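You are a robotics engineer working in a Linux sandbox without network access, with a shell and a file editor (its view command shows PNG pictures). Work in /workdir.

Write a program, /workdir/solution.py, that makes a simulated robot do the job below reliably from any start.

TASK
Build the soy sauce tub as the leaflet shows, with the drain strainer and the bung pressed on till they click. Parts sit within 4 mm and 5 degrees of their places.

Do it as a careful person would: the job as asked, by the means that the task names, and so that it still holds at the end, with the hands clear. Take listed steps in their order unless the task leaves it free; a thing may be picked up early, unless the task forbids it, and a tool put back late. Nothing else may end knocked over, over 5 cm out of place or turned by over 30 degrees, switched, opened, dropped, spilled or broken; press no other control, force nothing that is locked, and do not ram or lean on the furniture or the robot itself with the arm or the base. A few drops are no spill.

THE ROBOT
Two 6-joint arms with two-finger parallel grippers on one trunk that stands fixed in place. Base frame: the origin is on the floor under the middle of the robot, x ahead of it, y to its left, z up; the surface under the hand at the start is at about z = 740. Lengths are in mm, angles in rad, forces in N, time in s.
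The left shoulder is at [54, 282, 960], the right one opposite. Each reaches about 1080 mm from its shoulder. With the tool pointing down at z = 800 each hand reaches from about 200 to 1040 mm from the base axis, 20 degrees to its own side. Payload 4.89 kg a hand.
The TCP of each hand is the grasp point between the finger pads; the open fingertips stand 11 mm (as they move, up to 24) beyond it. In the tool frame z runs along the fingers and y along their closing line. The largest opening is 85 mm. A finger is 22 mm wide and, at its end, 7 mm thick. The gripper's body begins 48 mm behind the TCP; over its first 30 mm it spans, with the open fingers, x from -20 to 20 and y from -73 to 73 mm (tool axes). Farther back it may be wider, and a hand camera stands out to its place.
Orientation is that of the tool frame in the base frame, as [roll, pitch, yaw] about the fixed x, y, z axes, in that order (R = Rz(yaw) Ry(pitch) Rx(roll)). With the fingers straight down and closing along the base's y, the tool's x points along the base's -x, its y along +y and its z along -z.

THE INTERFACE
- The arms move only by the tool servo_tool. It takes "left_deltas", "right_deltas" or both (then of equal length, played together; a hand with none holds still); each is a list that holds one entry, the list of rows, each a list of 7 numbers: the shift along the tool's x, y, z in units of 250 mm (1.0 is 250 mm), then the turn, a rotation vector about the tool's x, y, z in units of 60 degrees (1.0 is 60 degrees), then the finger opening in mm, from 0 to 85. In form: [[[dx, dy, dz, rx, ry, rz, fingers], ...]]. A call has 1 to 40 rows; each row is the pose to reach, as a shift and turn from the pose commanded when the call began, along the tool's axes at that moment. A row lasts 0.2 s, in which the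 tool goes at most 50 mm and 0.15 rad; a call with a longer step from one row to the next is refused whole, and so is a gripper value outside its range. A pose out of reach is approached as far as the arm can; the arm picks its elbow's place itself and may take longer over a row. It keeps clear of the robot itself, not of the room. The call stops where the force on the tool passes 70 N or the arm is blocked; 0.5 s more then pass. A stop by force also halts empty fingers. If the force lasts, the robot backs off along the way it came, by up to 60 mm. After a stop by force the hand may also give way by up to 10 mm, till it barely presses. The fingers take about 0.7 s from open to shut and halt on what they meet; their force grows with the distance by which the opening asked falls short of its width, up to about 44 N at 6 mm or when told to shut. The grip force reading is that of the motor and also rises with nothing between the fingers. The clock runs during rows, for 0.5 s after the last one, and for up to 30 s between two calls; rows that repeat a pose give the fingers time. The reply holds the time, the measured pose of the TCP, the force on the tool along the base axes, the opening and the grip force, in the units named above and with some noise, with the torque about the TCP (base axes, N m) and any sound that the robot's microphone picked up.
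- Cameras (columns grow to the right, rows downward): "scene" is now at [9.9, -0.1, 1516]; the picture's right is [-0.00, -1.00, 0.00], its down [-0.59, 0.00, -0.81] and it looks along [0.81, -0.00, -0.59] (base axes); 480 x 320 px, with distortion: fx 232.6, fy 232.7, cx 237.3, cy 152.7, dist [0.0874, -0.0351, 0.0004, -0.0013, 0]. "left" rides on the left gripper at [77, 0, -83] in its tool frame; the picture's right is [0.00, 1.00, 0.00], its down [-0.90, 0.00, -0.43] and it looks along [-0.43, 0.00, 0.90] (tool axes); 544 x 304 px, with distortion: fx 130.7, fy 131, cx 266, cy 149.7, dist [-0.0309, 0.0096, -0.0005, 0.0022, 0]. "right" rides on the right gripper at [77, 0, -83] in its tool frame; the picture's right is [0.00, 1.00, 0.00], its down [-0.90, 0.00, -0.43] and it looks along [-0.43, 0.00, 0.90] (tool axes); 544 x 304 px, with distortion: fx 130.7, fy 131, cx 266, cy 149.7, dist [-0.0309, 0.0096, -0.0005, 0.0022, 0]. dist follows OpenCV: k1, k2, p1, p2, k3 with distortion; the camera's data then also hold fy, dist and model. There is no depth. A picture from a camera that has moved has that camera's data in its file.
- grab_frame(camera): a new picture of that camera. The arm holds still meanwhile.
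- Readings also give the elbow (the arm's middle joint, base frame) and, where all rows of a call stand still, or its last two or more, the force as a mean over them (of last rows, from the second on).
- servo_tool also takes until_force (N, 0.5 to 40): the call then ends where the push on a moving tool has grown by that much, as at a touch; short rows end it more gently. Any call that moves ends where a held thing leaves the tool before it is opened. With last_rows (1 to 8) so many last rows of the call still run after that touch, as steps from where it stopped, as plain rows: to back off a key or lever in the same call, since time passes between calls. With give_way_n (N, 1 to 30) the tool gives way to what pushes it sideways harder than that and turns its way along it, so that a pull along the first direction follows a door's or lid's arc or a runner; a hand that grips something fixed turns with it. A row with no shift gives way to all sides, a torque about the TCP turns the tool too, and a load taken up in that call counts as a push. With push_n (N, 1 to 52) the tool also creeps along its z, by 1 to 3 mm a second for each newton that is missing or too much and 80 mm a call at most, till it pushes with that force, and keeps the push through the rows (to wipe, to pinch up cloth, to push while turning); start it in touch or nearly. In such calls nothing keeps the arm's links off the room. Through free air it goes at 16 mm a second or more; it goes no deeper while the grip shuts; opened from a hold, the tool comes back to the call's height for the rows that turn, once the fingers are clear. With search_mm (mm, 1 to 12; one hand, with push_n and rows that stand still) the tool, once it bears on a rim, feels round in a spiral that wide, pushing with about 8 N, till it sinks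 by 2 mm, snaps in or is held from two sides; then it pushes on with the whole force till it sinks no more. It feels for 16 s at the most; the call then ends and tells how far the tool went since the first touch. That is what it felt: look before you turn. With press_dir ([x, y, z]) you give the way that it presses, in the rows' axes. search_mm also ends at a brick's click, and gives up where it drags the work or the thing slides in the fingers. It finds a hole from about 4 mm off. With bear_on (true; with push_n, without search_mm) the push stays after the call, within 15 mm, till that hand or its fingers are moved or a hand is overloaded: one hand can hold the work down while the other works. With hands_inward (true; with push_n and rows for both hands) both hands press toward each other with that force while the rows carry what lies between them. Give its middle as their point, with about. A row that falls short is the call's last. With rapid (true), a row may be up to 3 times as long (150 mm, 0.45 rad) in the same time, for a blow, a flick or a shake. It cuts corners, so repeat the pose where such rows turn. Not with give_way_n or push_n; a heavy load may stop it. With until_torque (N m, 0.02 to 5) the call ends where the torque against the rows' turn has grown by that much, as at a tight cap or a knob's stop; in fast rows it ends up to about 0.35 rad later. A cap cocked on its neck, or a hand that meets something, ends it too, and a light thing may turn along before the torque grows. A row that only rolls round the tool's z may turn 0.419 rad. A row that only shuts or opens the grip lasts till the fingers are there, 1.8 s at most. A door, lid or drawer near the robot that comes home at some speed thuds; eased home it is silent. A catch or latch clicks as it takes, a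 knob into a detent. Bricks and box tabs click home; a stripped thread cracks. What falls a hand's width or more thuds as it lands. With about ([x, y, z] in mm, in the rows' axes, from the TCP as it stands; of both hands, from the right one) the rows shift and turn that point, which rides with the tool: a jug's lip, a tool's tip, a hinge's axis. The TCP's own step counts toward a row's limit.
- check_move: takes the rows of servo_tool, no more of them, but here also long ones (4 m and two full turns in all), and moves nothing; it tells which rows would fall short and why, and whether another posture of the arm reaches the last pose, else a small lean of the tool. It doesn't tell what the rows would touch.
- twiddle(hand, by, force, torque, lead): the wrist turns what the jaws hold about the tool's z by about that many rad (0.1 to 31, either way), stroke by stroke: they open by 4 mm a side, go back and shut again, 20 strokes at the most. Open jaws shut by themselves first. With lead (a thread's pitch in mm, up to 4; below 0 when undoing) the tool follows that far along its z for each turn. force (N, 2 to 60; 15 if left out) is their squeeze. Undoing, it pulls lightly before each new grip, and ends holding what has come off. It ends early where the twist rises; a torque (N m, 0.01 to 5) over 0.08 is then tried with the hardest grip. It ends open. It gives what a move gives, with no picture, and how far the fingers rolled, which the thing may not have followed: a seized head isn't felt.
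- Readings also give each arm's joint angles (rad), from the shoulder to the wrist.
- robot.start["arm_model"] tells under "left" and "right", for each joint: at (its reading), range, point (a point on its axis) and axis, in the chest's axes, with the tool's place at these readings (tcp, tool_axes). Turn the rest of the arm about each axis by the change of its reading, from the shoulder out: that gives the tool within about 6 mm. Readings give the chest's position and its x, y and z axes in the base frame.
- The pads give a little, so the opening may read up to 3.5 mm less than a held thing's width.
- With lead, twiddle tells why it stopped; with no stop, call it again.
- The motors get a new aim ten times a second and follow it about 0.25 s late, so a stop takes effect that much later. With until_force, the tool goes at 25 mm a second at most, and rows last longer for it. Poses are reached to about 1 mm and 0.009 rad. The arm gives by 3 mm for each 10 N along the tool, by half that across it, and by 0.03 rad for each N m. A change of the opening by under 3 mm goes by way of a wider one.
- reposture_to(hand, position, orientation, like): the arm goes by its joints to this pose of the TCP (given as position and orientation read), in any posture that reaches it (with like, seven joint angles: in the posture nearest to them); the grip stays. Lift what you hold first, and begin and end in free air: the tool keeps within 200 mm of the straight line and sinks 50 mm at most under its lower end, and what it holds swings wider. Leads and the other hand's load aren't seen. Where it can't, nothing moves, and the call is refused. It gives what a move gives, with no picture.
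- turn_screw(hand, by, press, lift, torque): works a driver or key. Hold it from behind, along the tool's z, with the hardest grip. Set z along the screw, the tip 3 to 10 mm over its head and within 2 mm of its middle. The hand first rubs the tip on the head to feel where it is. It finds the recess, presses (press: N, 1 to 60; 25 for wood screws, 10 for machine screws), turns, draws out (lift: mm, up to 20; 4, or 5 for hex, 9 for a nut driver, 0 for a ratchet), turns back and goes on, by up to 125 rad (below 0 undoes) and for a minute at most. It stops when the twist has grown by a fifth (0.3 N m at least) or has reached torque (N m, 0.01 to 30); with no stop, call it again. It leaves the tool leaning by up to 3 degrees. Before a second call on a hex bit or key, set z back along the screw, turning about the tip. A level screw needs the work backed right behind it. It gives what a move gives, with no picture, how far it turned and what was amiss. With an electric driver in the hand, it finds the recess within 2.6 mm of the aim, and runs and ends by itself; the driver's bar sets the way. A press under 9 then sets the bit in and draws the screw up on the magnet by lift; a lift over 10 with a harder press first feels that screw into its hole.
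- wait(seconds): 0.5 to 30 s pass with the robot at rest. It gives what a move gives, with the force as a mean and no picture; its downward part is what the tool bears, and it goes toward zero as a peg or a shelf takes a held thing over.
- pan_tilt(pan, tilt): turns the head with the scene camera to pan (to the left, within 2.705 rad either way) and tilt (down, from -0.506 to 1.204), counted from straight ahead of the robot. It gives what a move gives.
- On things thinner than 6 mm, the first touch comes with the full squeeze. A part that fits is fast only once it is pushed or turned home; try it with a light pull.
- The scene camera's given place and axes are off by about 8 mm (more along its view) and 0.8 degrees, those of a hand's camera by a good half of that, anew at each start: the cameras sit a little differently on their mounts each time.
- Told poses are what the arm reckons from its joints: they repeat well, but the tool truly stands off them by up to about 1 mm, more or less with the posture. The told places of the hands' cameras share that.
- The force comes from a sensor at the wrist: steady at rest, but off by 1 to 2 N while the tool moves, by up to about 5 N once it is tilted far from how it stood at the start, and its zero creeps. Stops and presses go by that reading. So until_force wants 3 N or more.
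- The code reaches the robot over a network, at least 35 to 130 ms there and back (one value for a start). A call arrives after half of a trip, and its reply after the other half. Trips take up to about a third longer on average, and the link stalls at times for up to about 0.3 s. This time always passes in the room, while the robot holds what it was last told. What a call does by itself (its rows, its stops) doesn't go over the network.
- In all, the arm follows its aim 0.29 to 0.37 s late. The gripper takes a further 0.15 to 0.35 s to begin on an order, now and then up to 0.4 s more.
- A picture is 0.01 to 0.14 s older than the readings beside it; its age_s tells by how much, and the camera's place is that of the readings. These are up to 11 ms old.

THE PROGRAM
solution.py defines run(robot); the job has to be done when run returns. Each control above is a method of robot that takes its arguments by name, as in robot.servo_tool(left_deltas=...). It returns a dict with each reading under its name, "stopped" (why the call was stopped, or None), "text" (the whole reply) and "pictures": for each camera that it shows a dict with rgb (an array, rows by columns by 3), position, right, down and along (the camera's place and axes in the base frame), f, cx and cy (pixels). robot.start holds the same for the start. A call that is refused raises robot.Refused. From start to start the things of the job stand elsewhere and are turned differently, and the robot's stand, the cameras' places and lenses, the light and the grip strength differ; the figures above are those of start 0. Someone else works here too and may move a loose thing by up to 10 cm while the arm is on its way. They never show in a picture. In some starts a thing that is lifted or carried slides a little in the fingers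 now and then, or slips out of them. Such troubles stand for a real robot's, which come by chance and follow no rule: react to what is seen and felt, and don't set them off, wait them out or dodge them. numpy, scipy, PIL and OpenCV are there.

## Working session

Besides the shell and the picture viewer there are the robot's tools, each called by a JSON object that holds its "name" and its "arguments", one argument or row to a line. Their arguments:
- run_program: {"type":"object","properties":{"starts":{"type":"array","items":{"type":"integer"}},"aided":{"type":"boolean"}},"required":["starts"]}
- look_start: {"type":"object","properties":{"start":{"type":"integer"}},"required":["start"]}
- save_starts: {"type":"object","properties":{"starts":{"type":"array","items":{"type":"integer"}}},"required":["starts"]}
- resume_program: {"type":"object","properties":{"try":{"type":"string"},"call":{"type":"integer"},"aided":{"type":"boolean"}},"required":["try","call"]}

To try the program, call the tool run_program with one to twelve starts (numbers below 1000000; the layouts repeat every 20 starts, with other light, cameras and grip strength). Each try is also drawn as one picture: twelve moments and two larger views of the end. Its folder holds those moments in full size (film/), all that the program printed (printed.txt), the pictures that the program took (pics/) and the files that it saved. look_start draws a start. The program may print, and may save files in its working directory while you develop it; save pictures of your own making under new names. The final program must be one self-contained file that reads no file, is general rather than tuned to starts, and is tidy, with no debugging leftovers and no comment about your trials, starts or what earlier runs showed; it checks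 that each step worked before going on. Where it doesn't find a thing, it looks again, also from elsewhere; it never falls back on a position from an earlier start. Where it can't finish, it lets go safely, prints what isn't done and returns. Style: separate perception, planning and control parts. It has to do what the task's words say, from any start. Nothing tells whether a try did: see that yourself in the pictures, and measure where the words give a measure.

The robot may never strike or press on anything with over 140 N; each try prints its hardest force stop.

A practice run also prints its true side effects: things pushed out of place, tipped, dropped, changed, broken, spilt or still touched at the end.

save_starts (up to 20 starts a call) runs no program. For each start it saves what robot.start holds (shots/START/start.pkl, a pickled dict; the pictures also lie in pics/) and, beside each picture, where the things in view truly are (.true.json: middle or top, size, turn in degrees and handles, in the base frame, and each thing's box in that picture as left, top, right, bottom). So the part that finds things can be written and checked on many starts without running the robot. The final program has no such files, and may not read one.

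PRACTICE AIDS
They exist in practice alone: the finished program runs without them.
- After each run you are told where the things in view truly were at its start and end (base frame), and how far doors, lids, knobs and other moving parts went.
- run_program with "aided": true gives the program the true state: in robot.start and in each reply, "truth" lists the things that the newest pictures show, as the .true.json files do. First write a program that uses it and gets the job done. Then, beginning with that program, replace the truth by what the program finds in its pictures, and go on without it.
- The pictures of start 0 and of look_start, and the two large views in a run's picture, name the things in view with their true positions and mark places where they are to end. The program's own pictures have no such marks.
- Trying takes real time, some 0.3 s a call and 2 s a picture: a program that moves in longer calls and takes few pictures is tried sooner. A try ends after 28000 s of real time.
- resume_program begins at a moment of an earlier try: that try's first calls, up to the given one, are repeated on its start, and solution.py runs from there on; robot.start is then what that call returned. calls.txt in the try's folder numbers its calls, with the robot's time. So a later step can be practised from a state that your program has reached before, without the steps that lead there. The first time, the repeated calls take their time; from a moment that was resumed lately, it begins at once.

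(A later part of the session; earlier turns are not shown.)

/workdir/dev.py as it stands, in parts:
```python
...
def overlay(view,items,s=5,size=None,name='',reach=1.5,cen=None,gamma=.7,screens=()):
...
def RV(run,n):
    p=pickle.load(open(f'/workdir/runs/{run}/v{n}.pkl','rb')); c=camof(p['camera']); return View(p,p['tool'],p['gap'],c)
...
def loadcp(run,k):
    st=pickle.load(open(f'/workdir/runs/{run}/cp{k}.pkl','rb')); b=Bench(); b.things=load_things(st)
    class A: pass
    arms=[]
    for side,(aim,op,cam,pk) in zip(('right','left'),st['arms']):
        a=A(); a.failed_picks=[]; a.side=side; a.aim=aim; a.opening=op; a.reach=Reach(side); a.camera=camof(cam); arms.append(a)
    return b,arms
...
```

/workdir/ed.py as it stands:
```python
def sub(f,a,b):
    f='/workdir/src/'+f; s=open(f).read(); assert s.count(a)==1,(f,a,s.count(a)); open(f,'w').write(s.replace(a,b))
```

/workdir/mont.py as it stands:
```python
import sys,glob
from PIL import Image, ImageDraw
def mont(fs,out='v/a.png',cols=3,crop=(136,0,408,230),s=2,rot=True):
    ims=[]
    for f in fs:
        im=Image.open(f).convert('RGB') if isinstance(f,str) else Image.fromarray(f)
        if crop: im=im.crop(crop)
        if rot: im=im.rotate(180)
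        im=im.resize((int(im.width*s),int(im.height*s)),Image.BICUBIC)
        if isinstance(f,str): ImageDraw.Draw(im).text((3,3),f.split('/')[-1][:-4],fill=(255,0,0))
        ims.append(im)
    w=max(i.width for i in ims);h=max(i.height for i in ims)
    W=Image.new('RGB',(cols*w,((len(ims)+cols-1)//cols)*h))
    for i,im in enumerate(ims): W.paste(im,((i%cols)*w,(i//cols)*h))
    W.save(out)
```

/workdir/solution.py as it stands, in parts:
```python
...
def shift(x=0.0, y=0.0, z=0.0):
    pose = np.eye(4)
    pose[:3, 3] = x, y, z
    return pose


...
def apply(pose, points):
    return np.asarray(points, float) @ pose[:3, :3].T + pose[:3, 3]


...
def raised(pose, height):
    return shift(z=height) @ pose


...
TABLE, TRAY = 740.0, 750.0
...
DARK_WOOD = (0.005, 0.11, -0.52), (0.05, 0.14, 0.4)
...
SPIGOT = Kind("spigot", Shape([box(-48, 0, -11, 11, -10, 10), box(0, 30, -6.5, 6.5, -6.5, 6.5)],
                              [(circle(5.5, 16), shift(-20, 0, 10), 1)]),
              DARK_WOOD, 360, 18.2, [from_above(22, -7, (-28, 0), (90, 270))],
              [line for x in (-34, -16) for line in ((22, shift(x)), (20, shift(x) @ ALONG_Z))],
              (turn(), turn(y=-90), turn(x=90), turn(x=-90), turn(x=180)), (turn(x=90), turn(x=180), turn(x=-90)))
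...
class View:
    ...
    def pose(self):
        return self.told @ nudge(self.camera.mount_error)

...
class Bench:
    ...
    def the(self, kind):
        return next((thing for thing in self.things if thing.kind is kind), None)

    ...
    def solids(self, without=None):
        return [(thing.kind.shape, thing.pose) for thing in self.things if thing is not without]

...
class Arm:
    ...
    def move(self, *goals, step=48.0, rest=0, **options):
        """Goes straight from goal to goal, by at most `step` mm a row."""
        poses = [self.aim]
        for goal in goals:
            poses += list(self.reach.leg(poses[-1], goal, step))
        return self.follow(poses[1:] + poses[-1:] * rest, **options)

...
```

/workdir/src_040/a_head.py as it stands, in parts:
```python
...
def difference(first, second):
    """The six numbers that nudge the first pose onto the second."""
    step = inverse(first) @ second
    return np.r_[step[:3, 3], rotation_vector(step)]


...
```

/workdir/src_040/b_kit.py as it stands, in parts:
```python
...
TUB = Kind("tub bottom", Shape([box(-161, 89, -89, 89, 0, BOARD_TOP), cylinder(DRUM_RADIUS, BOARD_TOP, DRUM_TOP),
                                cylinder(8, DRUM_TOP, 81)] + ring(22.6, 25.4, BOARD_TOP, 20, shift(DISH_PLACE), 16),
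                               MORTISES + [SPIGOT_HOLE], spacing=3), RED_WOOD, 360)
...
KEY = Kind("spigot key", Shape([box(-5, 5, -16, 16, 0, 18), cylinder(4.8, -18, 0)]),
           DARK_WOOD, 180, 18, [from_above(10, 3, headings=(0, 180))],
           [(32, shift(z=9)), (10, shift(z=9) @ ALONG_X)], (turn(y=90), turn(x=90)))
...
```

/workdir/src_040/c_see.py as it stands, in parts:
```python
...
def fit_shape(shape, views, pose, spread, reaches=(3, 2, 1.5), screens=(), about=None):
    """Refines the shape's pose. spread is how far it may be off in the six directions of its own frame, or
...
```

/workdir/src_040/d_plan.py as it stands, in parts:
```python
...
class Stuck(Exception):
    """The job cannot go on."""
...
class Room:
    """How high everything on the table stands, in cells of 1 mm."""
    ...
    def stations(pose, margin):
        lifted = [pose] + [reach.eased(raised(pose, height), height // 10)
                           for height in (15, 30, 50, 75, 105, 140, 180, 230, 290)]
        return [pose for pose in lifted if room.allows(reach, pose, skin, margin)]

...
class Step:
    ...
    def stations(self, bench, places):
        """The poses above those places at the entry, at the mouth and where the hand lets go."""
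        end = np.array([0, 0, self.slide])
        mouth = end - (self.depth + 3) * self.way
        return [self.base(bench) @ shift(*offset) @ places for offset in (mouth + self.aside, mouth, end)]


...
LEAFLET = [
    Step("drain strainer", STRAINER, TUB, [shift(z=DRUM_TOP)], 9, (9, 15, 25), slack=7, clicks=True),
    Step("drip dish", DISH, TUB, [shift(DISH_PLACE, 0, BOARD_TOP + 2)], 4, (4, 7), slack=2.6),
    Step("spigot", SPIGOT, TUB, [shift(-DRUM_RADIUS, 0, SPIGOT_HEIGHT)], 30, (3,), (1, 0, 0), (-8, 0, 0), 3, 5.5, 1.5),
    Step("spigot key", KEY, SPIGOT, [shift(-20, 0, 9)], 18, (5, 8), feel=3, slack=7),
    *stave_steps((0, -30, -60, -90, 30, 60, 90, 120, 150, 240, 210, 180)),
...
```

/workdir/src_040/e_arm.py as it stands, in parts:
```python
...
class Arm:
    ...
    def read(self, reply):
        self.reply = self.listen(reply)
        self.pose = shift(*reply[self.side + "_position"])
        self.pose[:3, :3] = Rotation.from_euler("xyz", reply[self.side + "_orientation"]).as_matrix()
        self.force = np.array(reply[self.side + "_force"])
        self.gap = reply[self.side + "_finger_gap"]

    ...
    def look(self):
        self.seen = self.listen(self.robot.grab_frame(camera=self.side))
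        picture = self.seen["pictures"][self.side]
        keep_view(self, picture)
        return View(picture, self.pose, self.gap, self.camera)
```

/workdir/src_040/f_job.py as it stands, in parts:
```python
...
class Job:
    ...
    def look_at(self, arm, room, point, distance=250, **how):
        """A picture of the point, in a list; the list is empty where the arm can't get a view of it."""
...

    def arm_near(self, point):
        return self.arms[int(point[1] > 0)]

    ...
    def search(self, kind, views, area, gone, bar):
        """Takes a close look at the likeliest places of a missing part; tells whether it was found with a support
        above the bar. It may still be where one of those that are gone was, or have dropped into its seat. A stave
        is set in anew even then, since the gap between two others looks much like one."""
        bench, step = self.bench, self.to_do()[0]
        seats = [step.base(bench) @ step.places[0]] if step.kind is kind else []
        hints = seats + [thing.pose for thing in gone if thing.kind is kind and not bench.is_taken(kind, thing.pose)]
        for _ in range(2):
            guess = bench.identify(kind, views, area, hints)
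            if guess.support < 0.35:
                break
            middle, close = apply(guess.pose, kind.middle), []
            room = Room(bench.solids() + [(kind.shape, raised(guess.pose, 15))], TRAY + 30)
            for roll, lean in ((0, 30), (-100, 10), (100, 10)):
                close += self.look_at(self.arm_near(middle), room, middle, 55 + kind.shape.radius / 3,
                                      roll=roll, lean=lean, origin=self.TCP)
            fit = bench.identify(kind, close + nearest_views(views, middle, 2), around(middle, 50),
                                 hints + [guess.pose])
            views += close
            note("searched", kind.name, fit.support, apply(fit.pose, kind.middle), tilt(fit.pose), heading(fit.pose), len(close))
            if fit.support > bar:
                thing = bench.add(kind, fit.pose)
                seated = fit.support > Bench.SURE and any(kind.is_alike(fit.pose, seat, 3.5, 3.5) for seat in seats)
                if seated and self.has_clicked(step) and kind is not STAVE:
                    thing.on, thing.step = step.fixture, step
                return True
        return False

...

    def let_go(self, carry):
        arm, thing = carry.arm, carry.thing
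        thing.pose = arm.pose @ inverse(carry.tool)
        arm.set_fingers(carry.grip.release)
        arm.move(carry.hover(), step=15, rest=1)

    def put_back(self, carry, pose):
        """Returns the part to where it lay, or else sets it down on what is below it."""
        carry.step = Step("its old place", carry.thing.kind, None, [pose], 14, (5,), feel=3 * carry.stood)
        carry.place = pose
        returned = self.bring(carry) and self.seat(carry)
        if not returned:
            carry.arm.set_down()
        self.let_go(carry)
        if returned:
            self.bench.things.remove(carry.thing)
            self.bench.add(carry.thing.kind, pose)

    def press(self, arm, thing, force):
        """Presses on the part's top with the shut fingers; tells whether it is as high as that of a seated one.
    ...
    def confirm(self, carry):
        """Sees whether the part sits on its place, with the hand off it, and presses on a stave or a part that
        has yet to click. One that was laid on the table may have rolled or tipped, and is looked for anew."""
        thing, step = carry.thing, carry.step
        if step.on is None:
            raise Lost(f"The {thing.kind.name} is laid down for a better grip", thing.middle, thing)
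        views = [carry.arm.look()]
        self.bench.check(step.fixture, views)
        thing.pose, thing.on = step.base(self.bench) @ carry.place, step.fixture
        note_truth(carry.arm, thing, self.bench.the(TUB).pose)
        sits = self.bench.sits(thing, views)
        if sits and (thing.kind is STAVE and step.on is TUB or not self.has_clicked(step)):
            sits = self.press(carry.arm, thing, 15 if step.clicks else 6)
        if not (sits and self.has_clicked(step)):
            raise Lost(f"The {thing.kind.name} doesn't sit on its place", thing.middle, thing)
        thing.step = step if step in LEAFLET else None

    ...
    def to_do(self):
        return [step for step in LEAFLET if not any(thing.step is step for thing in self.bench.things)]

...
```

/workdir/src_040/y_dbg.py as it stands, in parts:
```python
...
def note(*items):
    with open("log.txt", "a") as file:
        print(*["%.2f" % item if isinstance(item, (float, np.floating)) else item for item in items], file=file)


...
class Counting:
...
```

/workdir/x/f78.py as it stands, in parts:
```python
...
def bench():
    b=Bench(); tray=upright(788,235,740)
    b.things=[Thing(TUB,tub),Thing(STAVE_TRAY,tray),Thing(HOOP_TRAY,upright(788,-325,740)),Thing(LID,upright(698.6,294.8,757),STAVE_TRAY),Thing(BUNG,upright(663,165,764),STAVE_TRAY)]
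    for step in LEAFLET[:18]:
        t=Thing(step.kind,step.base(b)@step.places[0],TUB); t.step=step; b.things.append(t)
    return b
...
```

```bash
cd /workdir
python - <<'E'
from ed import sub
sub('f_job.py','''    def arm_near(self, point):
''','''    def look_closely(self, arm, kind, pose):
        """Pictures from three sides of a part that is thought to be at about that pose."""
        room = Room(self.bench.solids() + [(kind.shape, raised(pose, 15))], TRAY + 30)
        middle, distance = apply(pose, kind.middle), 55 + kind.shape.radius / 3
        return [view for roll, lean in ((0, 30), (-100, 10), (100, 10))
                for view in self.look_at(arm, room, middle, distance, roll=roll, lean=lean, origin=self.TCP)]

    def arm_near(self, point):
''')
sub('f_job.py','''            middle, close = apply(guess.pose, kind.middle), []
            room = Room(bench.solids() + [(kind.shape, raised(guess.pose, 15))], TRAY + 30)
            for roll, lean in ((0, 30), (-100, 10), (100, 10)):
                close += self.look_at(self.arm_near(middle), room, middle, 55 + kind.shape.radius / 3,
                                      roll=roll, lean=lean, origin=self.TCP)
''','''            middle = apply(guess.pose, kind.middle)
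            close = self.look_closely(self.arm_near(middle), kind, guess.pose)
''')
sub('f_job.py','''    def let_go(self, carry):
''','''    def push_spigot_home(self, carry):
        """Pushes the spigot back by its key, where feeling for the key's hole has drawn it out of the drum."""
        arm, inward = carry.arm, self.bench.the(SPIGOT).pose[:3, 0]
        drawn = (carry.stations(self.bench)[2][:3, 3] - arm.pose[:3, 3]) @ inward
        if drawn > 1.2:
            arm.move(shift(*inward * (drawn + 1)) @ arm.aim, step=2, rest=1, until_force=3)
            note("HOME", drawn, (carry.stations(self.bench)[2][:3, 3] - arm.pose[:3, 3]) @ inward, arm.force)

    def let_go(self, carry):
''')
sub('f_job.py','''        sits = self.bench.sits(thing, views)
        if sits and''','''        sits = self.bench.sits(thing, views)
        if not sits and thing.kind.colour is DARK_WOOD:
            # Dark wood before dark wood shows few edges in any one picture.
            sits = self.bench.sits(thing, self.look_closely(carry.arm, thing.kind, thing.pose) or views)
        if sits and''')
sub('f_job.py','''seat)
        self.let_go(carry)
        self.confirm(carry)''','''seat)
        if step.on is SPIGOT:
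            self.push_spigot_home(carry)
        self.let_go(carry)
        self.confirm(carry)''')
E
cat x/upto.py; cat build.sh; cat src/z_run.py; sed -n '/def note_truth/,/^def /p' src/y_dbg.py; ls resume.txt; grep -n "def sabotage" -A8 src/y_dbg.py; sed -n '/^class Carry/,/^def /p' src/d_plan.py
```

```text
def run(robot):
    job = Job(Counting(robot))
    advance = job.advance

    def limited():
        if len(job.to_do()) <= len(LEAFLET) - 5 or sum(job.efforts.values()) > 9:
            raise Stuck("enough")
        advance()
    job.advance = limited
    job.run()
#!/bin/bash
cd /workdir; cat src/[a-y]_*.py ${1:-src/z_run.py} > solution.py; python -m py_compile solution.py && wc -l solution.py


def run(robot):
    Job(Counting(robot)).run()
def note_truth(arm, thing, tub):
    truth = arm.seen.get("truth")
    if truth:
        things = truth["things"] if isinstance(truth, dict) else truth
        middle = apply(thing.pose, (thing.kind.skin.min(0) + thing.kind.skin.max(0)) / 2)
        near = min(things, key=lambda t: np.linalg.norm(t["centre"] - middle))
        base = [t for t in things if t["name"] == "tub bottom"]
        note("  truth", near["name"], (near["centre"] - middle) @ thing.pose[:3, :3], near["yaw"] + 90 - heading(thing.pose), near.get("size"),
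             "tub", base and base[0]["centre"] - apply(tub, (-36, 0, 40)))


class Counting:
    def __init__(self, robot):
        self._robot = robot

    def __getattr__(self, name):
        value = getattr(self._robot, name)
        if name in ("start", "Refused"):
            return value

        def call(*a, **k):
            CALLS[0] += 1
            return value(*a, **k)
        return call


CHECKS = itertools.count()


def checkpoint(job):
96:def sabotage(job, arm, way, step):
97-    pass
class Carry:
    """A plan for one part: the arm, its grip with the tool's pose in the part's frame, and the step's place."""

    def __init__(self, arm, thing, grip, tool, step, place):
        self.arm, self.thing, self.grip, self.tool, self.step, self.place = arm, thing, grip, tool, step, place
        self.stood = thing.stands and grip in thing.kind.grips

    def stations(self, bench):
        return self.step.stations(bench, self.place @ self.tool)

    def skin(self):
        """The hand with the part, and for a hoop also where it would be if it drooped."""
        kind = self.thing.kind
        part = apply(inverse(self.tool), kind.skin)
        drooped = [apply(droop(part.mean(0), 18), part)] if kind in HOOPS else []
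        return np.vstack([hand_skin(self.grip.width), part, *drooped])

    def hover(self):
        """The pose from which the part is looked at, with the fingertips just above it."""
        pick = self.thing.pose @ self.tool
        lowest = apply(pick, hand_skin(self.grip.opening))[:, 2].min()
        top = apply(self.thing.pose, self.thing.kind.skin)[:, 2].max()
        return self.arm.reach.eased(raised(pick, top + 14 - lowest))


MARGINS = ((5, 0), (2, 4), (1, 10))


def posture_costs(reach, poses, cleared):ls: cannot access 'resume.txt': No such file or directory
```

```bash
cd /workdir; cat > x/keytest.py <<'E'


def run(robot):
    job = Job(Counting(robot))
    advance, home, sits = job.advance, job.push_spigot_home, job.bench.sits
    asked = collections.Counter()

    def limited():
        if len(job.to_do()) <= len(LEAFLET) - 4 or sum(job.efforts.values()) > 7:
            raise Stuck("enough")
        advance()

    def drawn(carry):
        arm, inward = carry.arm, job.bench.the(SPIGOT).pose[:3, 0]
        arm.move(shift(*inward * -4.5) @ arm.aim, step=2, rest=1, until_force=6)
        show(arm, "drawn")
        home(carry)
        show(arm, "home")

    def show(arm, label):
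        arm.look()
        truth = arm.seen.get("truth") or []
        things = truth["things"] if isinstance(truth, dict) else truth
        print(label, [(t["name"], np.round(t["centre"], 1).tolist(), round(t["yaw"], 1)) for t in things
                      if any(w in t["name"] for w in ("tap", "key", "spigot", "tub"))])

    def doubting(thing, views, *a, **k):
        asked[thing.kind] += 1
        result = sits(thing, views, *a, **k)
        if thing.kind in (KEY, SPIGOT):
            print("sits", thing.kind.name, len(views), result)
            show(job.arms[0], "after")
        return result and not (thing.kind in (KEY, SPIGOT) and asked[thing.kind] == 1)
    job.advance, job.push_spigot_home, job.bench.sits = limited, drawn, doubting
    job.run()
E
./build.sh x/keytest.py
```

```text
2337 solution.py
```

{"name": "run_program", "arguments": {
  "starts": [94,92,69],
  "aided": true
}}

```text
start 94: the program ran to its end; ended at 228 s after 114 calls; force stops 0; side effects: none; picture: runs/041_start94/film.png
truly, at the start (base frame, mm): tub bottom middle [837.0, -65.0, 780.0], turned -93.0 degrees; stave middle [820.0, 355.0, 812.0], turned -90.0 degrees; stave middle [820.0, 307.0, 812.0], turned -90.0 degrees; stave middle [820.0, 259.0, 812.0], turned -90.0 degrees; stave middle [820.0, 211.0, 812.0], turned -90.0 degrees; stave middle [820.0, 163.0, 812.0], turned -90.0 degrees; stave middle [820.0, 115.0, 812.0], turned -90.0 degrees; stave middle [915.0, 355.0, 812.0], turned -90.0 degrees; stave middle [915.0, 307.0, 812.0], turned -90.0 degrees; stave middle [915.0, 259.0, 812.0], turned -90.0 degrees; stave middle [915.0, 211.0, 812.0], turned -90.0 degrees; stave middle [915.0, 163.0, 812.0], turned -90.0 degrees; stave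 middle [915.0, 115.0, 812.0], turned -90.0 degrees; broad hoop middle [871.0, -263.0, 763.0], turned -90.0 degrees; narrow hoop middle [701.0, -263.0, 758.0], turned -90.0 degrees; drip dish middle [738.0, 135.0, 757.0], turned -90.0 degrees
truly, at the end (base frame, mm): tub bottom middle [838.0, -65.0, 780.0], turned -93.0 degrees; stave middle [820.0, 355.0, 812.0], turned -90.0 degrees; stave middle [820.0, 307.0, 812.0], turned -90.0 degrees; stave middle [820.0, 259.0, 812.0], turned -90.0 degrees; stave middle [820.0, 211.0, 812.0], turned -90.0 degrees; stave middle [820.0, 163.0, 812.0], turned -90.0 degrees; stave middle [820.0, 115.0, 812.0], turned -90.0 degrees; stave middle [915.0, 355.0, 812.0], turned -90.0 degrees; stave middle [915.0, 307.0, 812.0], turned -90.0 degrees; stave middle [915.0, 259.0, 812.0], turned -90.0 degrees; stave middle [915.0, 211.0, 812.0], turned -90.0 degrees; stave middle [915.0, 163.0, 812.0], turned -90.0 degrees; stave middle [915.0, 115.0, 812.0], turned -90.0 degrees; broad hoop middle [871.0, -263.0, 763.0], turned -90.0 degrees; narrow hoop middle [701.0, -263.0, 758.0], turned -90.0 degrees; drip dish middle [749.0, -59.0, 763.0], turned -92.0 degrees
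sits spigot 1 True
after [('tub bottom', [837.0, -65.0, 780.0], -93.0)]
sits spigot 3 True
after [('tub bottom', [837.0, -65.0, 780.0], -93.0)]
drawn [('tub bottom', [837.0, -65.0, 780.0], -93.0)]
home [('tub bottom', [837.0, -65.0, 780.0], -93.0)]
sits spigot key 1 True
after [('tub bottom', [838.0, -65.0, 780.0], -93.0)]
sits spigot key 3 True
after [('tub bottom', [838.0, -65.0, 780.0], -93.0)]
Stopped: enough. Not done: stave 1, stave 2, stave 3, stave 4, stave 5, stave 6, stave 7, stave 8, stave 9, stave 10, stave 11, stave 12, broad hoop, narrow hoop, lid, bung.

start 92: the program ran to its end; ended at 494 s after 234 calls; force stops 0; side effects: none; picture: runs/041_start92/film.png
truly, at the start (base frame, mm): tub bottom middle [790.0, -73.0, 780.0], turned -90.0 degrees; stave middle [820.0, 355.0, 812.0], turned -90.0 degrees; stave middle [820.0, 307.0, 812.0], turned -90.0 degrees; stave middle [820.0, 259.0, 812.0], turned -90.0 degrees; stave middle [820.0, 211.0, 812.0], turned -90.0 degrees; stave middle [820.0, 163.0, 812.0], turned -90.0 degrees; stave middle [820.0, 115.0, 812.0], turned -90.0 degrees; stave middle [915.0, 355.0, 812.0], turned -90.0 degrees; stave middle [915.0, 307.0, 812.0], turned -90.0 degrees; stave middle [915.0, 259.0, 812.0], turned -90.0 degrees; stave middle [915.0, 211.0, 812.0], turned -90.0 degrees; stave middle [915.0, 163.0, 812.0], turned -90.0 degrees; stave middle [915.0, 115.0, 812.0], turned -90.0 degrees; broad hoop middle [871.0, -263.0, 763.0], turned -90.0 degrees; narrow hoop middle [701.0, -263.0, 758.0], turned -90.0 degrees; drip dish middle [738.0, 135.0, 757.0], turned -90.0 degrees
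truly, at the end (base frame, mm): tub bottom middle [790.0, -73.0, 780.0], turned -90.0 degrees; stave middle [820.0, 355.0, 812.0], turned -90.0 degrees; stave middle [820.0, 307.0, 812.0], turned -90.0 degrees; stave middle [820.0, 259.0, 812.0], turned -90.0 degrees; stave middle [820.0, 211.0, 812.0], turned -90.0 degrees; stave middle [820.0, 163.0, 812.0], turned -90.0 degrees; stave middle [820.0, 115.0, 812.0], turned -90.0 degrees; stave middle [915.0, 355.0, 812.0], turned -90.0 degrees; stave middle [915.0, 307.0, 812.0], turned -90.0 degrees; stave middle [915.0, 259.0, 812.0], turned -90.0 degrees; stave middle [915.0, 211.0, 812.0], turned -90.0 degrees; stave middle [915.0, 163.0, 812.0], turned -90.0 degrees; stave middle [915.0, 115.0, 812.0], turned -90.0 degrees; broad hoop middle [871.0, -263.0, 763.0], turned -90.0 degrees; narrow hoop middle [701.0, -263.0, 758.0], turned -90.0 degrees; drip dish middle [703.0, -72.0, 763.0], turned -107.0 degrees
sits spigot 1 True
after [('tub bottom', [790.0, -73.0, 780.0], -90.0)]
sits spigot 3 True
after [('tub bottom', [790.0, -73.0, 780.0], -90.0)]
drawn [('tub bottom', [790.0, -73.0, 780.0], -90.0)]
home [('tub bottom', [790.0, -73.0, 780.0], -90.0)]
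sits spigot key 1 False
after [('tub bottom', [790.0, -73.0, 780.0], -90.0)]
sits spigot key 3 False
after [('tub bottom', [790.0, -73.0, 780.0], -90.0)]
The spigot key doesn't sit on its place; looking again.
Stopped: the spigot key is nowhere to be seen. Not done: spigot key, stave 1, stave 2, stave 3, stave 4, stave 5, stave 6, stave 7, stave 8, stave 9, stave 10, stave 11, stave 12, broad hoop, narrow hoop, lid, bung.

start 69: the program ran to its end; ended at 244 s after 116 calls; force stops 0; side effects: none; picture: runs/041_start69/film.png
truly, at the start (base frame, mm): tub bottom middle [836.0, -68.0, 780.0], turned -89.0 degrees; stave middle [820.0, 355.0, 812.0], turned -90.0 degrees; stave middle [820.0, 307.0, 812.0], turned -90.0 degrees; stave middle [820.0, 259.0, 812.0], turned -90.0 degrees; stave middle [820.0, 211.0, 812.0], turned -90.0 degrees; stave middle [820.0, 163.0, 812.0], turned -90.0 degrees; stave middle [820.0, 115.0, 812.0], turned -90.0 degrees; stave middle [915.0, 355.0, 812.0], turned -90.0 degrees; stave middle [915.0, 307.0, 812.0], turned -90.0 degrees; stave middle [915.0, 259.0, 812.0], turned -90.0 degrees; stave middle [915.0, 211.0, 812.0], turned -90.0 degrees; stave middle [915.0, 163.0, 812.0], turned -90.0 degrees; stave middle [915.0, 115.0, 812.0], turned -90.0 degrees; broad hoop middle [871.0, -263.0, 763.0], turned -90.0 degrees; narrow hoop middle [701.0, -263.0, 758.0], turned -90.0 degrees; drip dish middle [738.0, 135.0, 757.0], turned -90.0 degrees
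truly, at the end (base frame, mm): tub bottom middle [836.0, -68.0, 780.0], turned -89.0 degrees; stave middle [820.0, 355.0, 812.0], turned -90.0 degrees; stave middle [820.0, 307.0, 812.0], turned -90.0 degrees; stave middle [820.0, 259.0, 812.0], turned -90.0 degrees; stave middle [820.0, 211.0, 812.0], turned -90.0 degrees; stave middle [820.0, 163.0, 812.0], turned -90.0 degrees; stave middle [820.0, 115.0, 812.0], turned -90.0 degrees; stave middle [915.0, 355.0, 812.0], turned -90.0 degrees; stave middle [915.0, 307.0, 812.0], turned -90.0 degrees; stave middle [915.0, 259.0, 812.0], turned -90.0 degrees; stave middle [915.0, 211.0, 812.0], turned -90.0 degrees; stave middle [915.0, 163.0, 812.0], turned -90.0 degrees; stave middle [915.0, 115.0, 812.0], turned -90.0 degrees; broad hoop middle [871.0, -263.0, 763.0], turned -90.0 degrees; narrow hoop middle [701.0, -263.0, 758.0], turned -90.0 degrees; drip dish middle [749.0, -70.0, 763.0], turned -103.0 degrees
sits spigot 1 True
after [('tub bottom', [836.0, -68.0, 780.0], -89.0)]
sits spigot 3 True
after [('tub bottom', [836.0, -68.0, 780.0], -89.0)]
drawn [('tub bottom', [836.0, -68.0, 780.0], -89.0)]
home [('tub bottom', [836.0, -68.0, 780.0], -89.0)]
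sits spigot key 1 False
after [('tub bottom', [836.0, -68.0, 780.0], -89.0)]
sits spigot key 3 True
after [('tub bottom', [836.0, -68.0, 780.0], -89.0)]
Stopped: enough. Not done: stave 1, stave 2, stave 3, stave 4, stave 5, stave 6, stave 7, stave 8, stave 9, stave 10, stave 11, stave 12, broad hoop, narrow hoop, lid, bung.
```

```bash
cd /workdir; for s in 94 92 69; do echo "# $s"; awk '/== spigot (right|left)/{p=1} p' runs/041_start$s/log.txt | grep -v "^  truth\|^view\|checkpoint" | cut -c1-170 | head -42; done; for s in 94 92 69; do ls runs/041_start$s/pics/*.png | sed 's/.*\///; s/.png//' | sed -n 24,46p | tr '\n' ' '; echo; done
```

```text
# 94
== spigot right [ 788.2 -381.6] 0.00 22 96.60
  view 21 125.70
before pick 0.84 151 [-0.6 -0.4 -0.1  0.   0.  -0.2]
gripped 22.00 [-0.2 -0.1  0.4] [-0.6  0.3  0.3]
lifted True 19.61 [-0.8  0.2 -1.2]
  view 22 136.60
in hand 0.66 [ 0.7  0.  -0.3  0.   0.9 -0.2]
tub 0.57 [-1.3  2.5  0.1 -0.1 -0.   1.1]
mouth 4 [-0.6  0.5  0.3] [-0.8 -0.3 -0.7]
push 3 26.60 [-26.6   0.8   0.4] [-0.2 -0.5 -0.2]
push 3 26.10 [-26.1   0.8   0.3] [-0.3 -1.4 -1.1]
STOP stopped in row 2 (right hand): it sank and bears again, or is held from two sides; the commanded pose is now the measured one [-1.9  0.1  0.1]
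SEARCH [ 1.3 -1.1  0.6] [-1.9  0.1  0.1] the right tool went since the first touch: [19.3, -1.4, 0.5] | stopped in row 2 (right hand): it sank and bears again, or is held
push 3 -1.25 [ 1.2 -1.1  0.5] [-2.  -0.1 -0.1]
  view 23 153.50
tub 0.64 [ 0.7 -2.2  0.4  0.   0.  -0.9]
after spigot 0.85 117 [ 0.1 -0.6 -0.3 -0.2  0.2  0.7]
  view 24 153.50
  view 25 155.90
  view 26 159.80
  view 27 166.80
after spigot 0.82 376 [ 1.1  0.  -0.9 -0.2 -2.2  0.7]
  view 28 166.80
== spigot key right [ 688.2 -410.4] 0.00 10 166.80
  view 29 170.10
before pick 0.72 65 [ 0.6 -3.4  0.   0.   0.  -0.2]
gripped 10.00 [ 0.3  0.2 -0.1] [-2.1  0.  -0.2]
lifted True 18.82 [-0.7  0.3 -1.1]
  view 30 180.30
tub 0.87 [ 2.2 -0.5  0.5 -0.1  0.  -0.4]
mouth 4 [ 0.1 -0.5 -0.1] [-0.3  0.   0.6]
push 5 17.99 [-0.1  0.3 18. ] [ 0.  -0.1  1.1]
push 8 17.89 [-0.1  0.4 17.9] [ 0.1 -0.2  1.9]
STOP stopped in row 2 (right hand): it sank and bears again, or is held from two sides; the commanded pose is now the measured one [-1.  -0.4  0.8]
SEARCH [-3.  -0.5  0.1] [-1.  -0.4  0.8] the right tool went since the first touch: [-2.9, -1.0, -17.9] | stopped in row 2 (right hand): it sank and bears again, or is he
push 5 -0.01 [-2.9 -0.5 -0. ] [-0.5 -0.4  0.9]
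  view 31 202.60
HOME 6.90 1.88 [-1.8 -0.2  0.5]
  view 32 204.40
  view 33 208.10
tub 0.89 [ 1.1  0.1  0.3 -0.1  0.  -0. ]
after spigot key 0.60 65 [-2.6  1.5 -1.2  0.1 -0.8 -0.9]
# 92
== spigot right [ 786.5 -381. ] 0.00 22 97.40
  view 21 141.30
before pick 0.89 151 [-0.9 -0.9 -0.1  0.   0.   0.1]
gripped 22.10 [-0.2 -0.6  0.1] [-0.2  0.   1. ]
lifted True 19.35 [-0.1 -0.1 -0.4]
  view 22 151.80
in hand 0.77 [-0.2 -0.1 -0.3  0.   0.1  0.2]
tub 0.69 [-0.8 -1.9 -0.1  0.  -0.1 -0. ]
mouth 4 [-0.5  0.1  1. ] [-0.4  0.   0.4]
push 3 -1.39 [ 1.4 -0.   0.6] [-0.6  0.9 -0.1]
  view 23 159.40
tub 0.68 [ 1.3  0.3  0.   0.   0.  -0. ]
after spigot 0.92 117 [-1.4 -0.2 -0.2  0.1 -0.4 -0.1]
  view 24 159.40
  view 25 161.90
  view 26 165.80
  view 27 172.90
after spigot 0.86 414 [ 1.1  0.  -1.  -0.  -2.  -0.1]
  view 28 172.90
== spigot key right [ 686.5 -409.9] 0.00 10 172.90
  view 29 176.00
before pick 0.63 65 [0.9 0.9 0.  0.  0.  0.3]
gripped 10.10 [0.4 0.3 0.1] [-0.1 -0.3  0.9]
lifted True 18.66 [ 0.1 -0.2 -0.4]
  view 30 186.00
tub 0.92 [ 1.8  0.4 -0.2 -0.1  0.1  0.2]
mouth 4 [-0.4  0.2 -0.4] [-0.4 -0.2  0.4]
push 5 17.05 [-0.8  0.3 17. ] [-0.3  0.3  1.9]
push 8 16.15 [-0.9  0.3 16.1] [-0.1  0.1  0.5]
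STOP stopped in row 2 (right hand): it sank and bears again, or is held from two sides; the commanded pose is now the measured one [-0.7  0.6  0.8]
SEARCH [-3.2 -0.5 -0.4] [-0.7  0.6  0.8] the right tool went since the first touch: [-3.3, -0.6, -0.1] | stopped in row 2 (right hand): it sank and bears again, or is hel
push 5 -0.46 [-2.5 -0.4 -0.5] [0.  0.  1.4]
  view 31 202.10
HOME 6.45 3.65 [0.7 0.3 0.8]
  view 32 203.70
  view 33 207.20
tub 0.93 [ 0.1  0.2  0.1 -0.1  0.1  0. ]
after spigot key 0.33 55 [ 1.4 -0.3  0.1  0.1  0.5 -4.1]
  view 34 207.20
  view 35 211.40
  view 36 215.40
  view 37 222.40
# 69
== spigot right [ 787.6 -382.1] 0.00 22 114.30
  view 22 153.90
before pick 0.87 151 [-0.2 -0.8 -0.1  0.   0.  -0.2]
gripped 21.90 [-0.6 -0.4 -0.1] [ 0.1 -0.2  0.7]
lifted True 19.27 [ 0.3  0.  -0.5]
  view 23 164.60
in hand 0.57 [ 0.5 -0.4  0.4  0.1 -0.1 -0.1]
SLID? 0.57 [ 0.5 -0.4  0.4  0.1 -0.1 -0.1]
tub 0.80 [ 2.1 -0.1  0.5 -0.  -0.   0.2]
mouth 4 [ 0.1 -0.4  0.8] [-0.2 -0.5 -0.1]
push 3 2.18 [-2.2 -0.2  0. ] [-1.5  0.7 -0.8]
push 3 2.18 [-2.2 -0.2  0. ] [-1.6  0.6 -0.3]
  view 24 174.00
tub 0.85 [-0.6 -0.4  0.3  0.   0.1 -0. ]
after spigot 0.92 117 [-2.  -0.1 -0.3 -0.3 -1.2  0.1]
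  view 25 174.00
  view 26 176.60
  view 27 180.50
  view 28 187.60
after spigot 0.85 419 [-0.3 -0.  -0.4 -0.2 -1.8 -0.2]
  view 29 187.60
== spigot key right [ 686.  -411.3] 0.00 10 187.60
  view 30 190.90
before pick 0.65 62 [ 2.2 -4.4  0.   0.   0.   0.9]
gripped 10.00 [ 0.2 -0.3 -0.2] [-0.5  0.2 -0.3]
lifted True 18.64 [ 0.5  0.2 -0.7]
  view 31 201.10
tub 0.92 [-0.7 -0.3  0.7 -0.   0.  -0.1]
mouth 4 [-0.2 -0.3 -0.1] [-0.2  0.8  0.1]
push 5 16.57 [-0.4 -0.3 16.6] [-0.1  0.6  1.1]
push 8 16.48 [-0.3  0.  16.5] [0.7 0.3 1.2]
STOP stopped in row 2 (right hand): it sank and bears again, or is held from two sides; the commanded pose is now the measured one [0.4 0.  0. ]
SEARCH [ 0.2 -3.1 -1.4] [0.4 0.  0. ] the right tool went since the first touch: [0.5, -3.1, -17.8] | stopped in row 2 (right hand): it sank and bears again, or is held f
push 5 -1.53 [ 0.2 -2.9 -1.5] [ 0.8 -0.1  1. ]
  view 32 218.00
HOME 3.99 -1.22 [-0.5  0.4 -0.1]
  view 33 219.90
  view 34 223.60
tub 0.89 [ 0.2  0.1  0.5 -0.1  0.  -0.1]
after spigot key 0.42 65 [-0.7  2.  -1.  -0.2 -0.1  5.6]
  view 35 223.60
  view 36 227.90
075_left 079_right 085_right 094_right 095_right 097_right 100_right 103_right 104_right 107_right 113_right 121_right 123_right 126_right 127_right 130_right 132_right 135_right 136_right 
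077_left 081_right 087_right 093_right 094_right 097_right 099_right 103_right 104_right 106_right 112_right 121_right 123_right 126_right 127_right 130_right 132_right 135_right 136_right 140_right 142_right 144_right 147_right 
069_left 080_left 084_right 090_right 097_right 098_right 100_right 103_right 106_right 107_right 110_right 116_right 124_right 126_right 129_right 130_right 133_right 135_right 138_right 139_right 
```

```bash
cd /workdir; awk '/after spigot key/{p=1} p' runs/041_start92/log.txt | grep -v "^  truth\|view\|checkpoint" | cut -c1-170 | head -24;  awk '/after spigot key/{p=1} p' runs/041_start69/log.txt | grep -v "^  truth\|view\|checkpoint" | cut -c1-170 | head -4; awk '/after spigot key/{p=1} p' runs/041_start94/log.txt | grep -v "^  truth\|view\|checkpoint" | cut -c1-170 | head -4
cat > x/k41.py <<'E'
import sys; sys.path.insert(0,'/workdir')
from dev import *
ims=[]
for st,ns in ((92,(23,31,32,33,37)),(94,(23,31,32,33,37)),(69,(24,32,33,34,38))):
    run=f'041_start{st}'; b,_=loadcp(run,3); tub=b.the(TUB).pose
    for n in ns:
        v=RV(run,n); f=fit_shape(TUB.shape,[v],tub,(2,2,1,.2,.2,.8),(3,2,1.5),b.solids(b.the(TUB)))
        home=f.pose@shift(-85,0,44)
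        sp=fit_shape(SPIGOT.shape,[v],home@shift(-2),(4,.5,.5,1,1,1),(5,3,2,1.5),[(TUB.shape,f.pose)])
        print(st,n,round(sp.support,2),difference(home,sp.pose))
        ims.append(overlay(v,[(SPIGOT.shape,home)],s=5,size=(320,320),screens=[(TUB.shape,f.pose)],name=f'{st} {n}',gamma=.55))
show(ims,cols=5)
E
python x/k41.py
```

```text
after spigot key 0.33 55 [ 1.4 -0.3  0.1  0.1  0.5 -4.1]
after spigot key 0.36 222 [ 2.6 -0.  -1.1  0.3  0.8  0.1]
follow tub bottom [93.5 92.9 88.7 25.7 29.  27.3] [-0.4 -0.1 -0.1  0.1 -0.1  0. ]
follow stave tray [73.8 68.  63.7 34.  48.6 34.2] [ 0.  -0.   0.5  0.   0.   0. ]
follow hoop tray [93.8 87.9 83.9 60.4 46.  40.5] [-0.  -0.   0.4  0.   0.   0. ]
identify spigot key free 0.48 [727.6 -94.  786.8] 118.11 hints [41.6 41.6]
identify spigot key free 0.31 [ 743.1 -105.5  778.2] 120.45 hints [32.7 32.7 35.1]
searched spigot key 0.35 [728.1 -93.6 785.7] 118.11 98.21 3
identify spigot key free 0.33 [743.  -97.9 793.3] 1.39 hints [32.7 32.7 33.3]
MISSING ['spigot key']
follow tub bottom [71.8 77.9 73.7 28.8 20.9 24.4] [-1.5  0.3  0.3  0.   0.  -0. ]
follow stave tray [73.2 68.2 33.3 62.9 41.2 30.8] [-0.2  0.  -0.   0.   0.   0. ]
identify spigot key free 0.33 [730.6 -43.9 776.6] 131.94 hints []
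MISSING ['spigot key']
follow tub bottom [75.5 82.2 78.5 24.7 22.8 29.5] [ 0.9 -0.3  0.3  0.   0.  -0.1]
follow hoop tray [90.7 83.5 79.3 52.3 53.4 46.2] [-0.   0.2  0.   0.   0.   0. ]
identify spigot key free 0.49 [ 603.7 -635.7  753.5] 59.79 hints [42.9 32.4]
identify spigot key free 0.40 [724.8 -76.4 814.8] 113.40 hints [29.3 33.4 43. ]
searched spigot key 0.43 [718.6 -74.  796.1] 0.00 1.04 3
identify spigot key free 0.50 [ 597.2 -635.2  753.9] 57.53 hints [29.3 33.4]
identify spigot key free 0.16 [ 681.5 -639.   751.9] 52.77 hints [18.6]
searched spigot key 0.19 [ 598.  -634.9  754.1] 57.53 89.04 3
MISSING ['spigot key']
NO PLAN spigot key
after spigot key 0.42 65 [-0.7  2.  -1.  -0.2 -0.1  5.6]
after spigot key 0.60 221 [ 0.8  1.4 -1.7 -0.6 -0.1  0.1]
after spigot key 0.60 65 [-2.6  1.5 -1.2  0.1 -0.8 -0.9]
after spigot key 0.56 234 [-2.7  1.8 -1.9 -0.1 -0.3  0.7]
92 23 0.92 [-1.22 -0.3  -0.    0.16 -0.28 -0.09]
92 31 0.56 [-4.29 -0.11 -0.41 -0.12 -0.85  1.18]
92 32 0.57 [-1.97 -0.25 -0.19 -0.37 -0.65  1.13]
92 33 0.56 [-2.33 -0.19 -0.06  0.05 -0.15  0.81]
92 37 0.72 [-2.74 -0.48 -0.29  0.35 -0.42  0.93]
94 23 0.85 [ 1.75 -0.51 -0.31 -0.17  0.24  0.81]
94 31 0.5 [-2.8   0.72 -0.28 -0.01 -0.81 -1.9 ]
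94 32 0.48 [ 1.55  0.46 -0.23 -0.22 -0.73 -1.5 ]
94 33 0.61 [ 1.03  0.71 -0.39 -0.23 -0.72 -1.68]
94 37 0.65 [ 0.58  0.21 -0.34  0.13 -1.18 -2.1 ]
69 24 0.93 [-0.07 -0.14 -0.22 -0.27 -1.09  0.12]
69 32 0.43 [-4.17  0.68 -0.43 -0.29 -1.26 -1.58]
69 33 0.44 [ 0.39  0.62 -0.43 -0.11 -1.27 -1.61]
69 34 0.38 [ 0.38  0.84 -0.38  0.07 -0.9  -1.59]
69 38 0.72 [ 0.05  0.46 -0.45  0.42 -0.76 -2.17]
```

View /workdir/v/a.png

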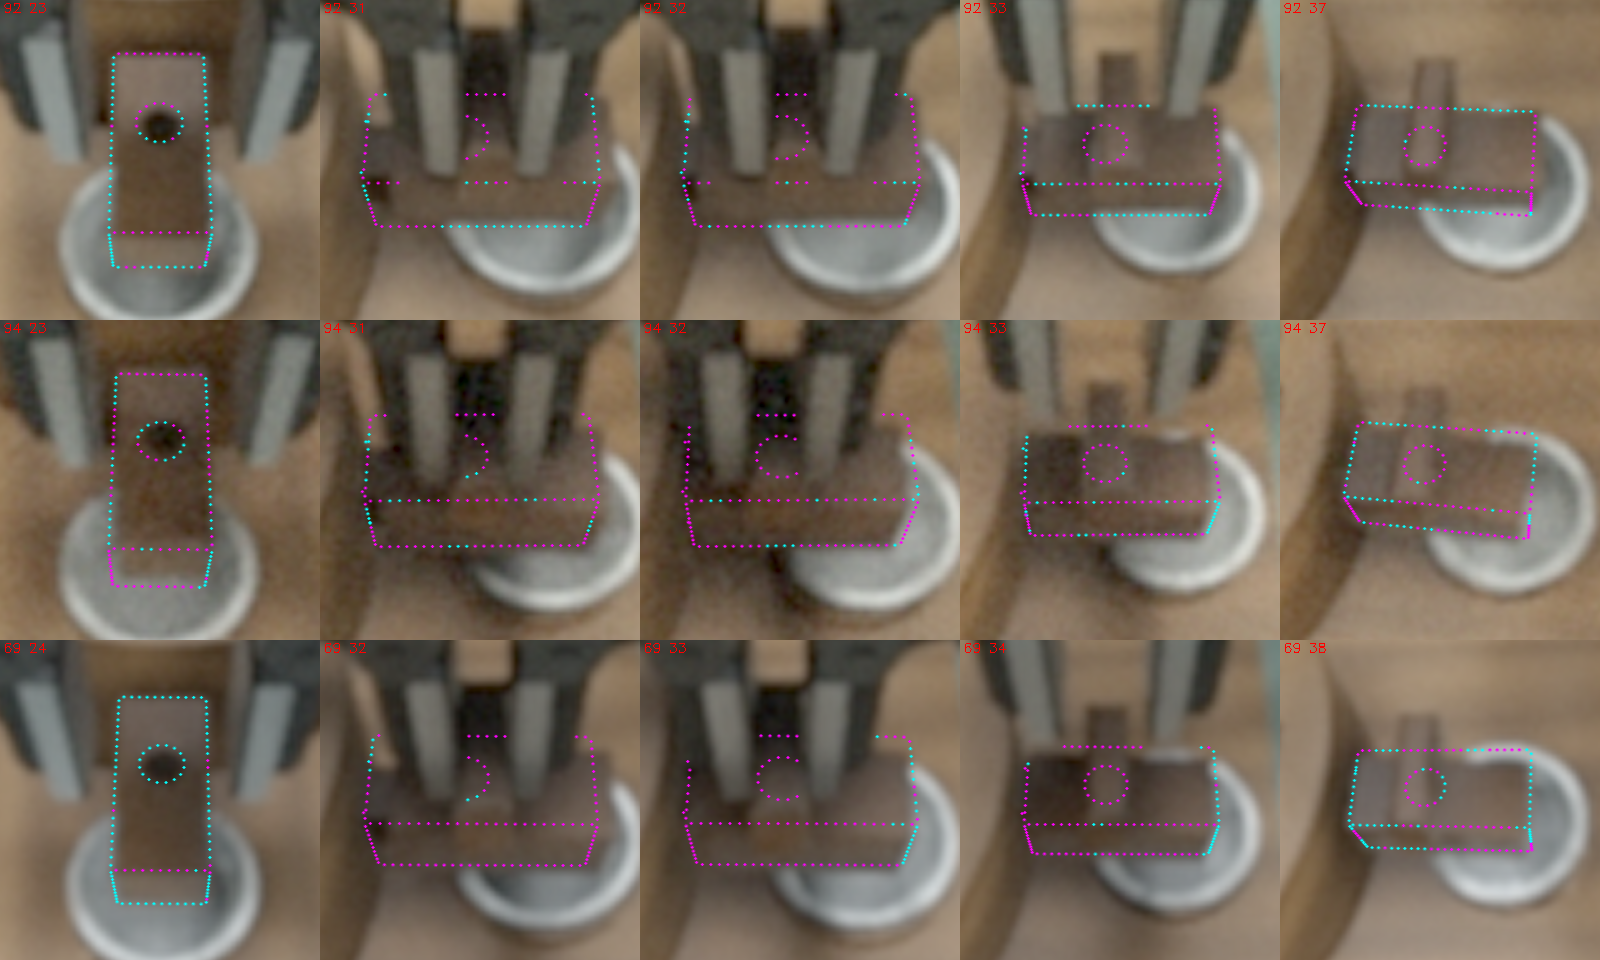

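```bash
cd /workdir; sed -n '/^def plan_touch/,/^def /p' src/d_plan.py; grep -h "after bung\|after spigot [0-9]" runs/033_start*/log.txt runs/026_start*/log.txt | awk '{print $2,$3}' | sort -k1,1 -k2,2n | awk '{printf "%s ", $0}'; echo
python - <<'E'
from ed import sub
sub('f_job.py','''        """Pushes the spigot back by its key, where feeling for the key's hole has drawn it out of the drum."""
        arm, inward = carry.arm, self.bench.the(SPIGOT).pose[:3, 0]
        drawn = (carry.stations(self.bench)[2][:3, 3] - arm.pose[:3, 3]) @ inward
        if drawn > 1.2:
            arm.move(shift(*inward * (drawn + 1)) @ arm.aim, step=2, rest=1, until_force=3)
            note("HOME", drawn, (carry.stations(self.bench)[2][:3, 3] - arm.pose[:3, 3]) @ inward, arm.force)
''','''        """Pushes the spigot back by its key, in case feeling for the key's hole has drawn it out of the drum.
        The key then tells where the spigot is."""
        arm, spigot = carry.arm, self.bench.the(SPIGOT)
        end, inward = carry.stations(self.bench)[2][:3, 3], spigot.pose[:3, 0]
        drawn = (end - arm.pose[:3, 3]) @ inward
        if drawn > 1.2:
            arm.move(shift(*inward * (drawn + 1)) @ arm.aim, step=2, rest=1, until_force=4)
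            spigot.pose = spigot.pose @ shift(min((arm.pose[:3, 3] - end) @ inward, 0))
            note("HOME", drawn, (end - arm.pose[:3, 3]) @ inward, arm.force)
''')
sub('f_job.py','''        if not sits and thing.kind.colour is DARK_WOOD:
            # Dark wood before dark wood shows few edges in any one picture.
            sits = self.bench.sits(thing, self.look_closely(carry.arm, thing.kind, thing.pose) or views)
        if sits and''','''        if not sits and thing.kind is KEY:
            # The dark key may hardly show on the dark spigot, but its height can be felt.
            sits = self.press(carry.arm, thing, 4)
        elif sits and''')
E
python - <<'E'
import re
s=open('/workdir/x/keytest.py').read()
s=s.replace('''        show(arm, "drawn")\n''','').replace('''        show(arm, "home")\n''','').replace('''            show(job.arms[0], "after")\n''','')
s=s.replace("not (thing.kind in (KEY, SPIGOT) and asked[thing.kind] == 1)","not (thing.kind is KEY and asked[thing.kind] == 1)")
s=s.replace('''            raise Stuck("enough")''','''            job.look_closely(job.arms[0], KEY, job.bench.the(KEY).pose)
            raise Stuck("enough")''')
open('/workdir/x/keytest.py','w').write(s)
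E
./build.sh x/keytest.py
```

```text
def plan_touch(arm, room, thing):
    """The pose, as like the arm's own as can be, in which its shut fingertips stand on the part's top."""
    kind = thing.kind
    tools = from_above(0, kind.skin[:, 2].max(), headings=(0, 180) if kind.symmetry else ALL_ROUND).tools
    for pose in sorted(thing.pose @ tools, key=lambda pose: np.linalg.norm(difference(arm.aim, pose)[3:])):
        above = arm.reach.eased(raised(pose, 15), 5)
        if room.allows(arm.reach, [above, raised(above, -11)], hand_skin(0), 1):
            return raised(above, -15)
    return None


def plan_drag(arms, bench, thing):
bung 0.88 bung 0.88 bung 0.88 bung 0.88 bung 0.88 bung 0.90 bung 0.90 bung 0.90 bung 0.90 bung 0.90 bung 0.91 bung 0.92 bung 0.92 bung 0.94 bung 0.94 bung 0.94 bung 0.94 bung 0.94 bung 0.94 bung 0.94 bung 0.94 bung 0.94 bung 0.94 bung 0.95 bung 0.95 bung 0.95 bung 0.95 bung 0.95 bung 0.95 bung 0.96 bung 0.96 bung 0.96 bung 0.96 bung 0.96 bung 0.97 bung 0.97 bung 0.97 bung 0.97 bung 0.98 bung 0.98 spigot 0.76 spigot 0.77 spigot 0.79 spigot 0.79 spigot 0.82 spigot 0.82 spigot 0.83 spigot 0.85 spigot 0.86 spigot 0.86 spigot 0.86 spigot 0.87 spigot 0.88 spigot 0.88 spigot 0.88 spigot 0.89 spigot 0.89 spigot 0.90 spigot 0.90 spigot 0.90 spigot 0.91 spigot 0.91 spigot 0.91 spigot 0.91 spigot 0.92 spigot 0.92 spigot 0.92 spigot 0.93 spigot 0.93 spigot 0.93 spigot 0.93 spigot 0.94 spigot 0.94 spigot 0.95 spigot 0.95 spigot 0.95 spigot 0.96 spigot 0.97 spigot 0.97 spigot 0.98 
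2338 solution.py
```

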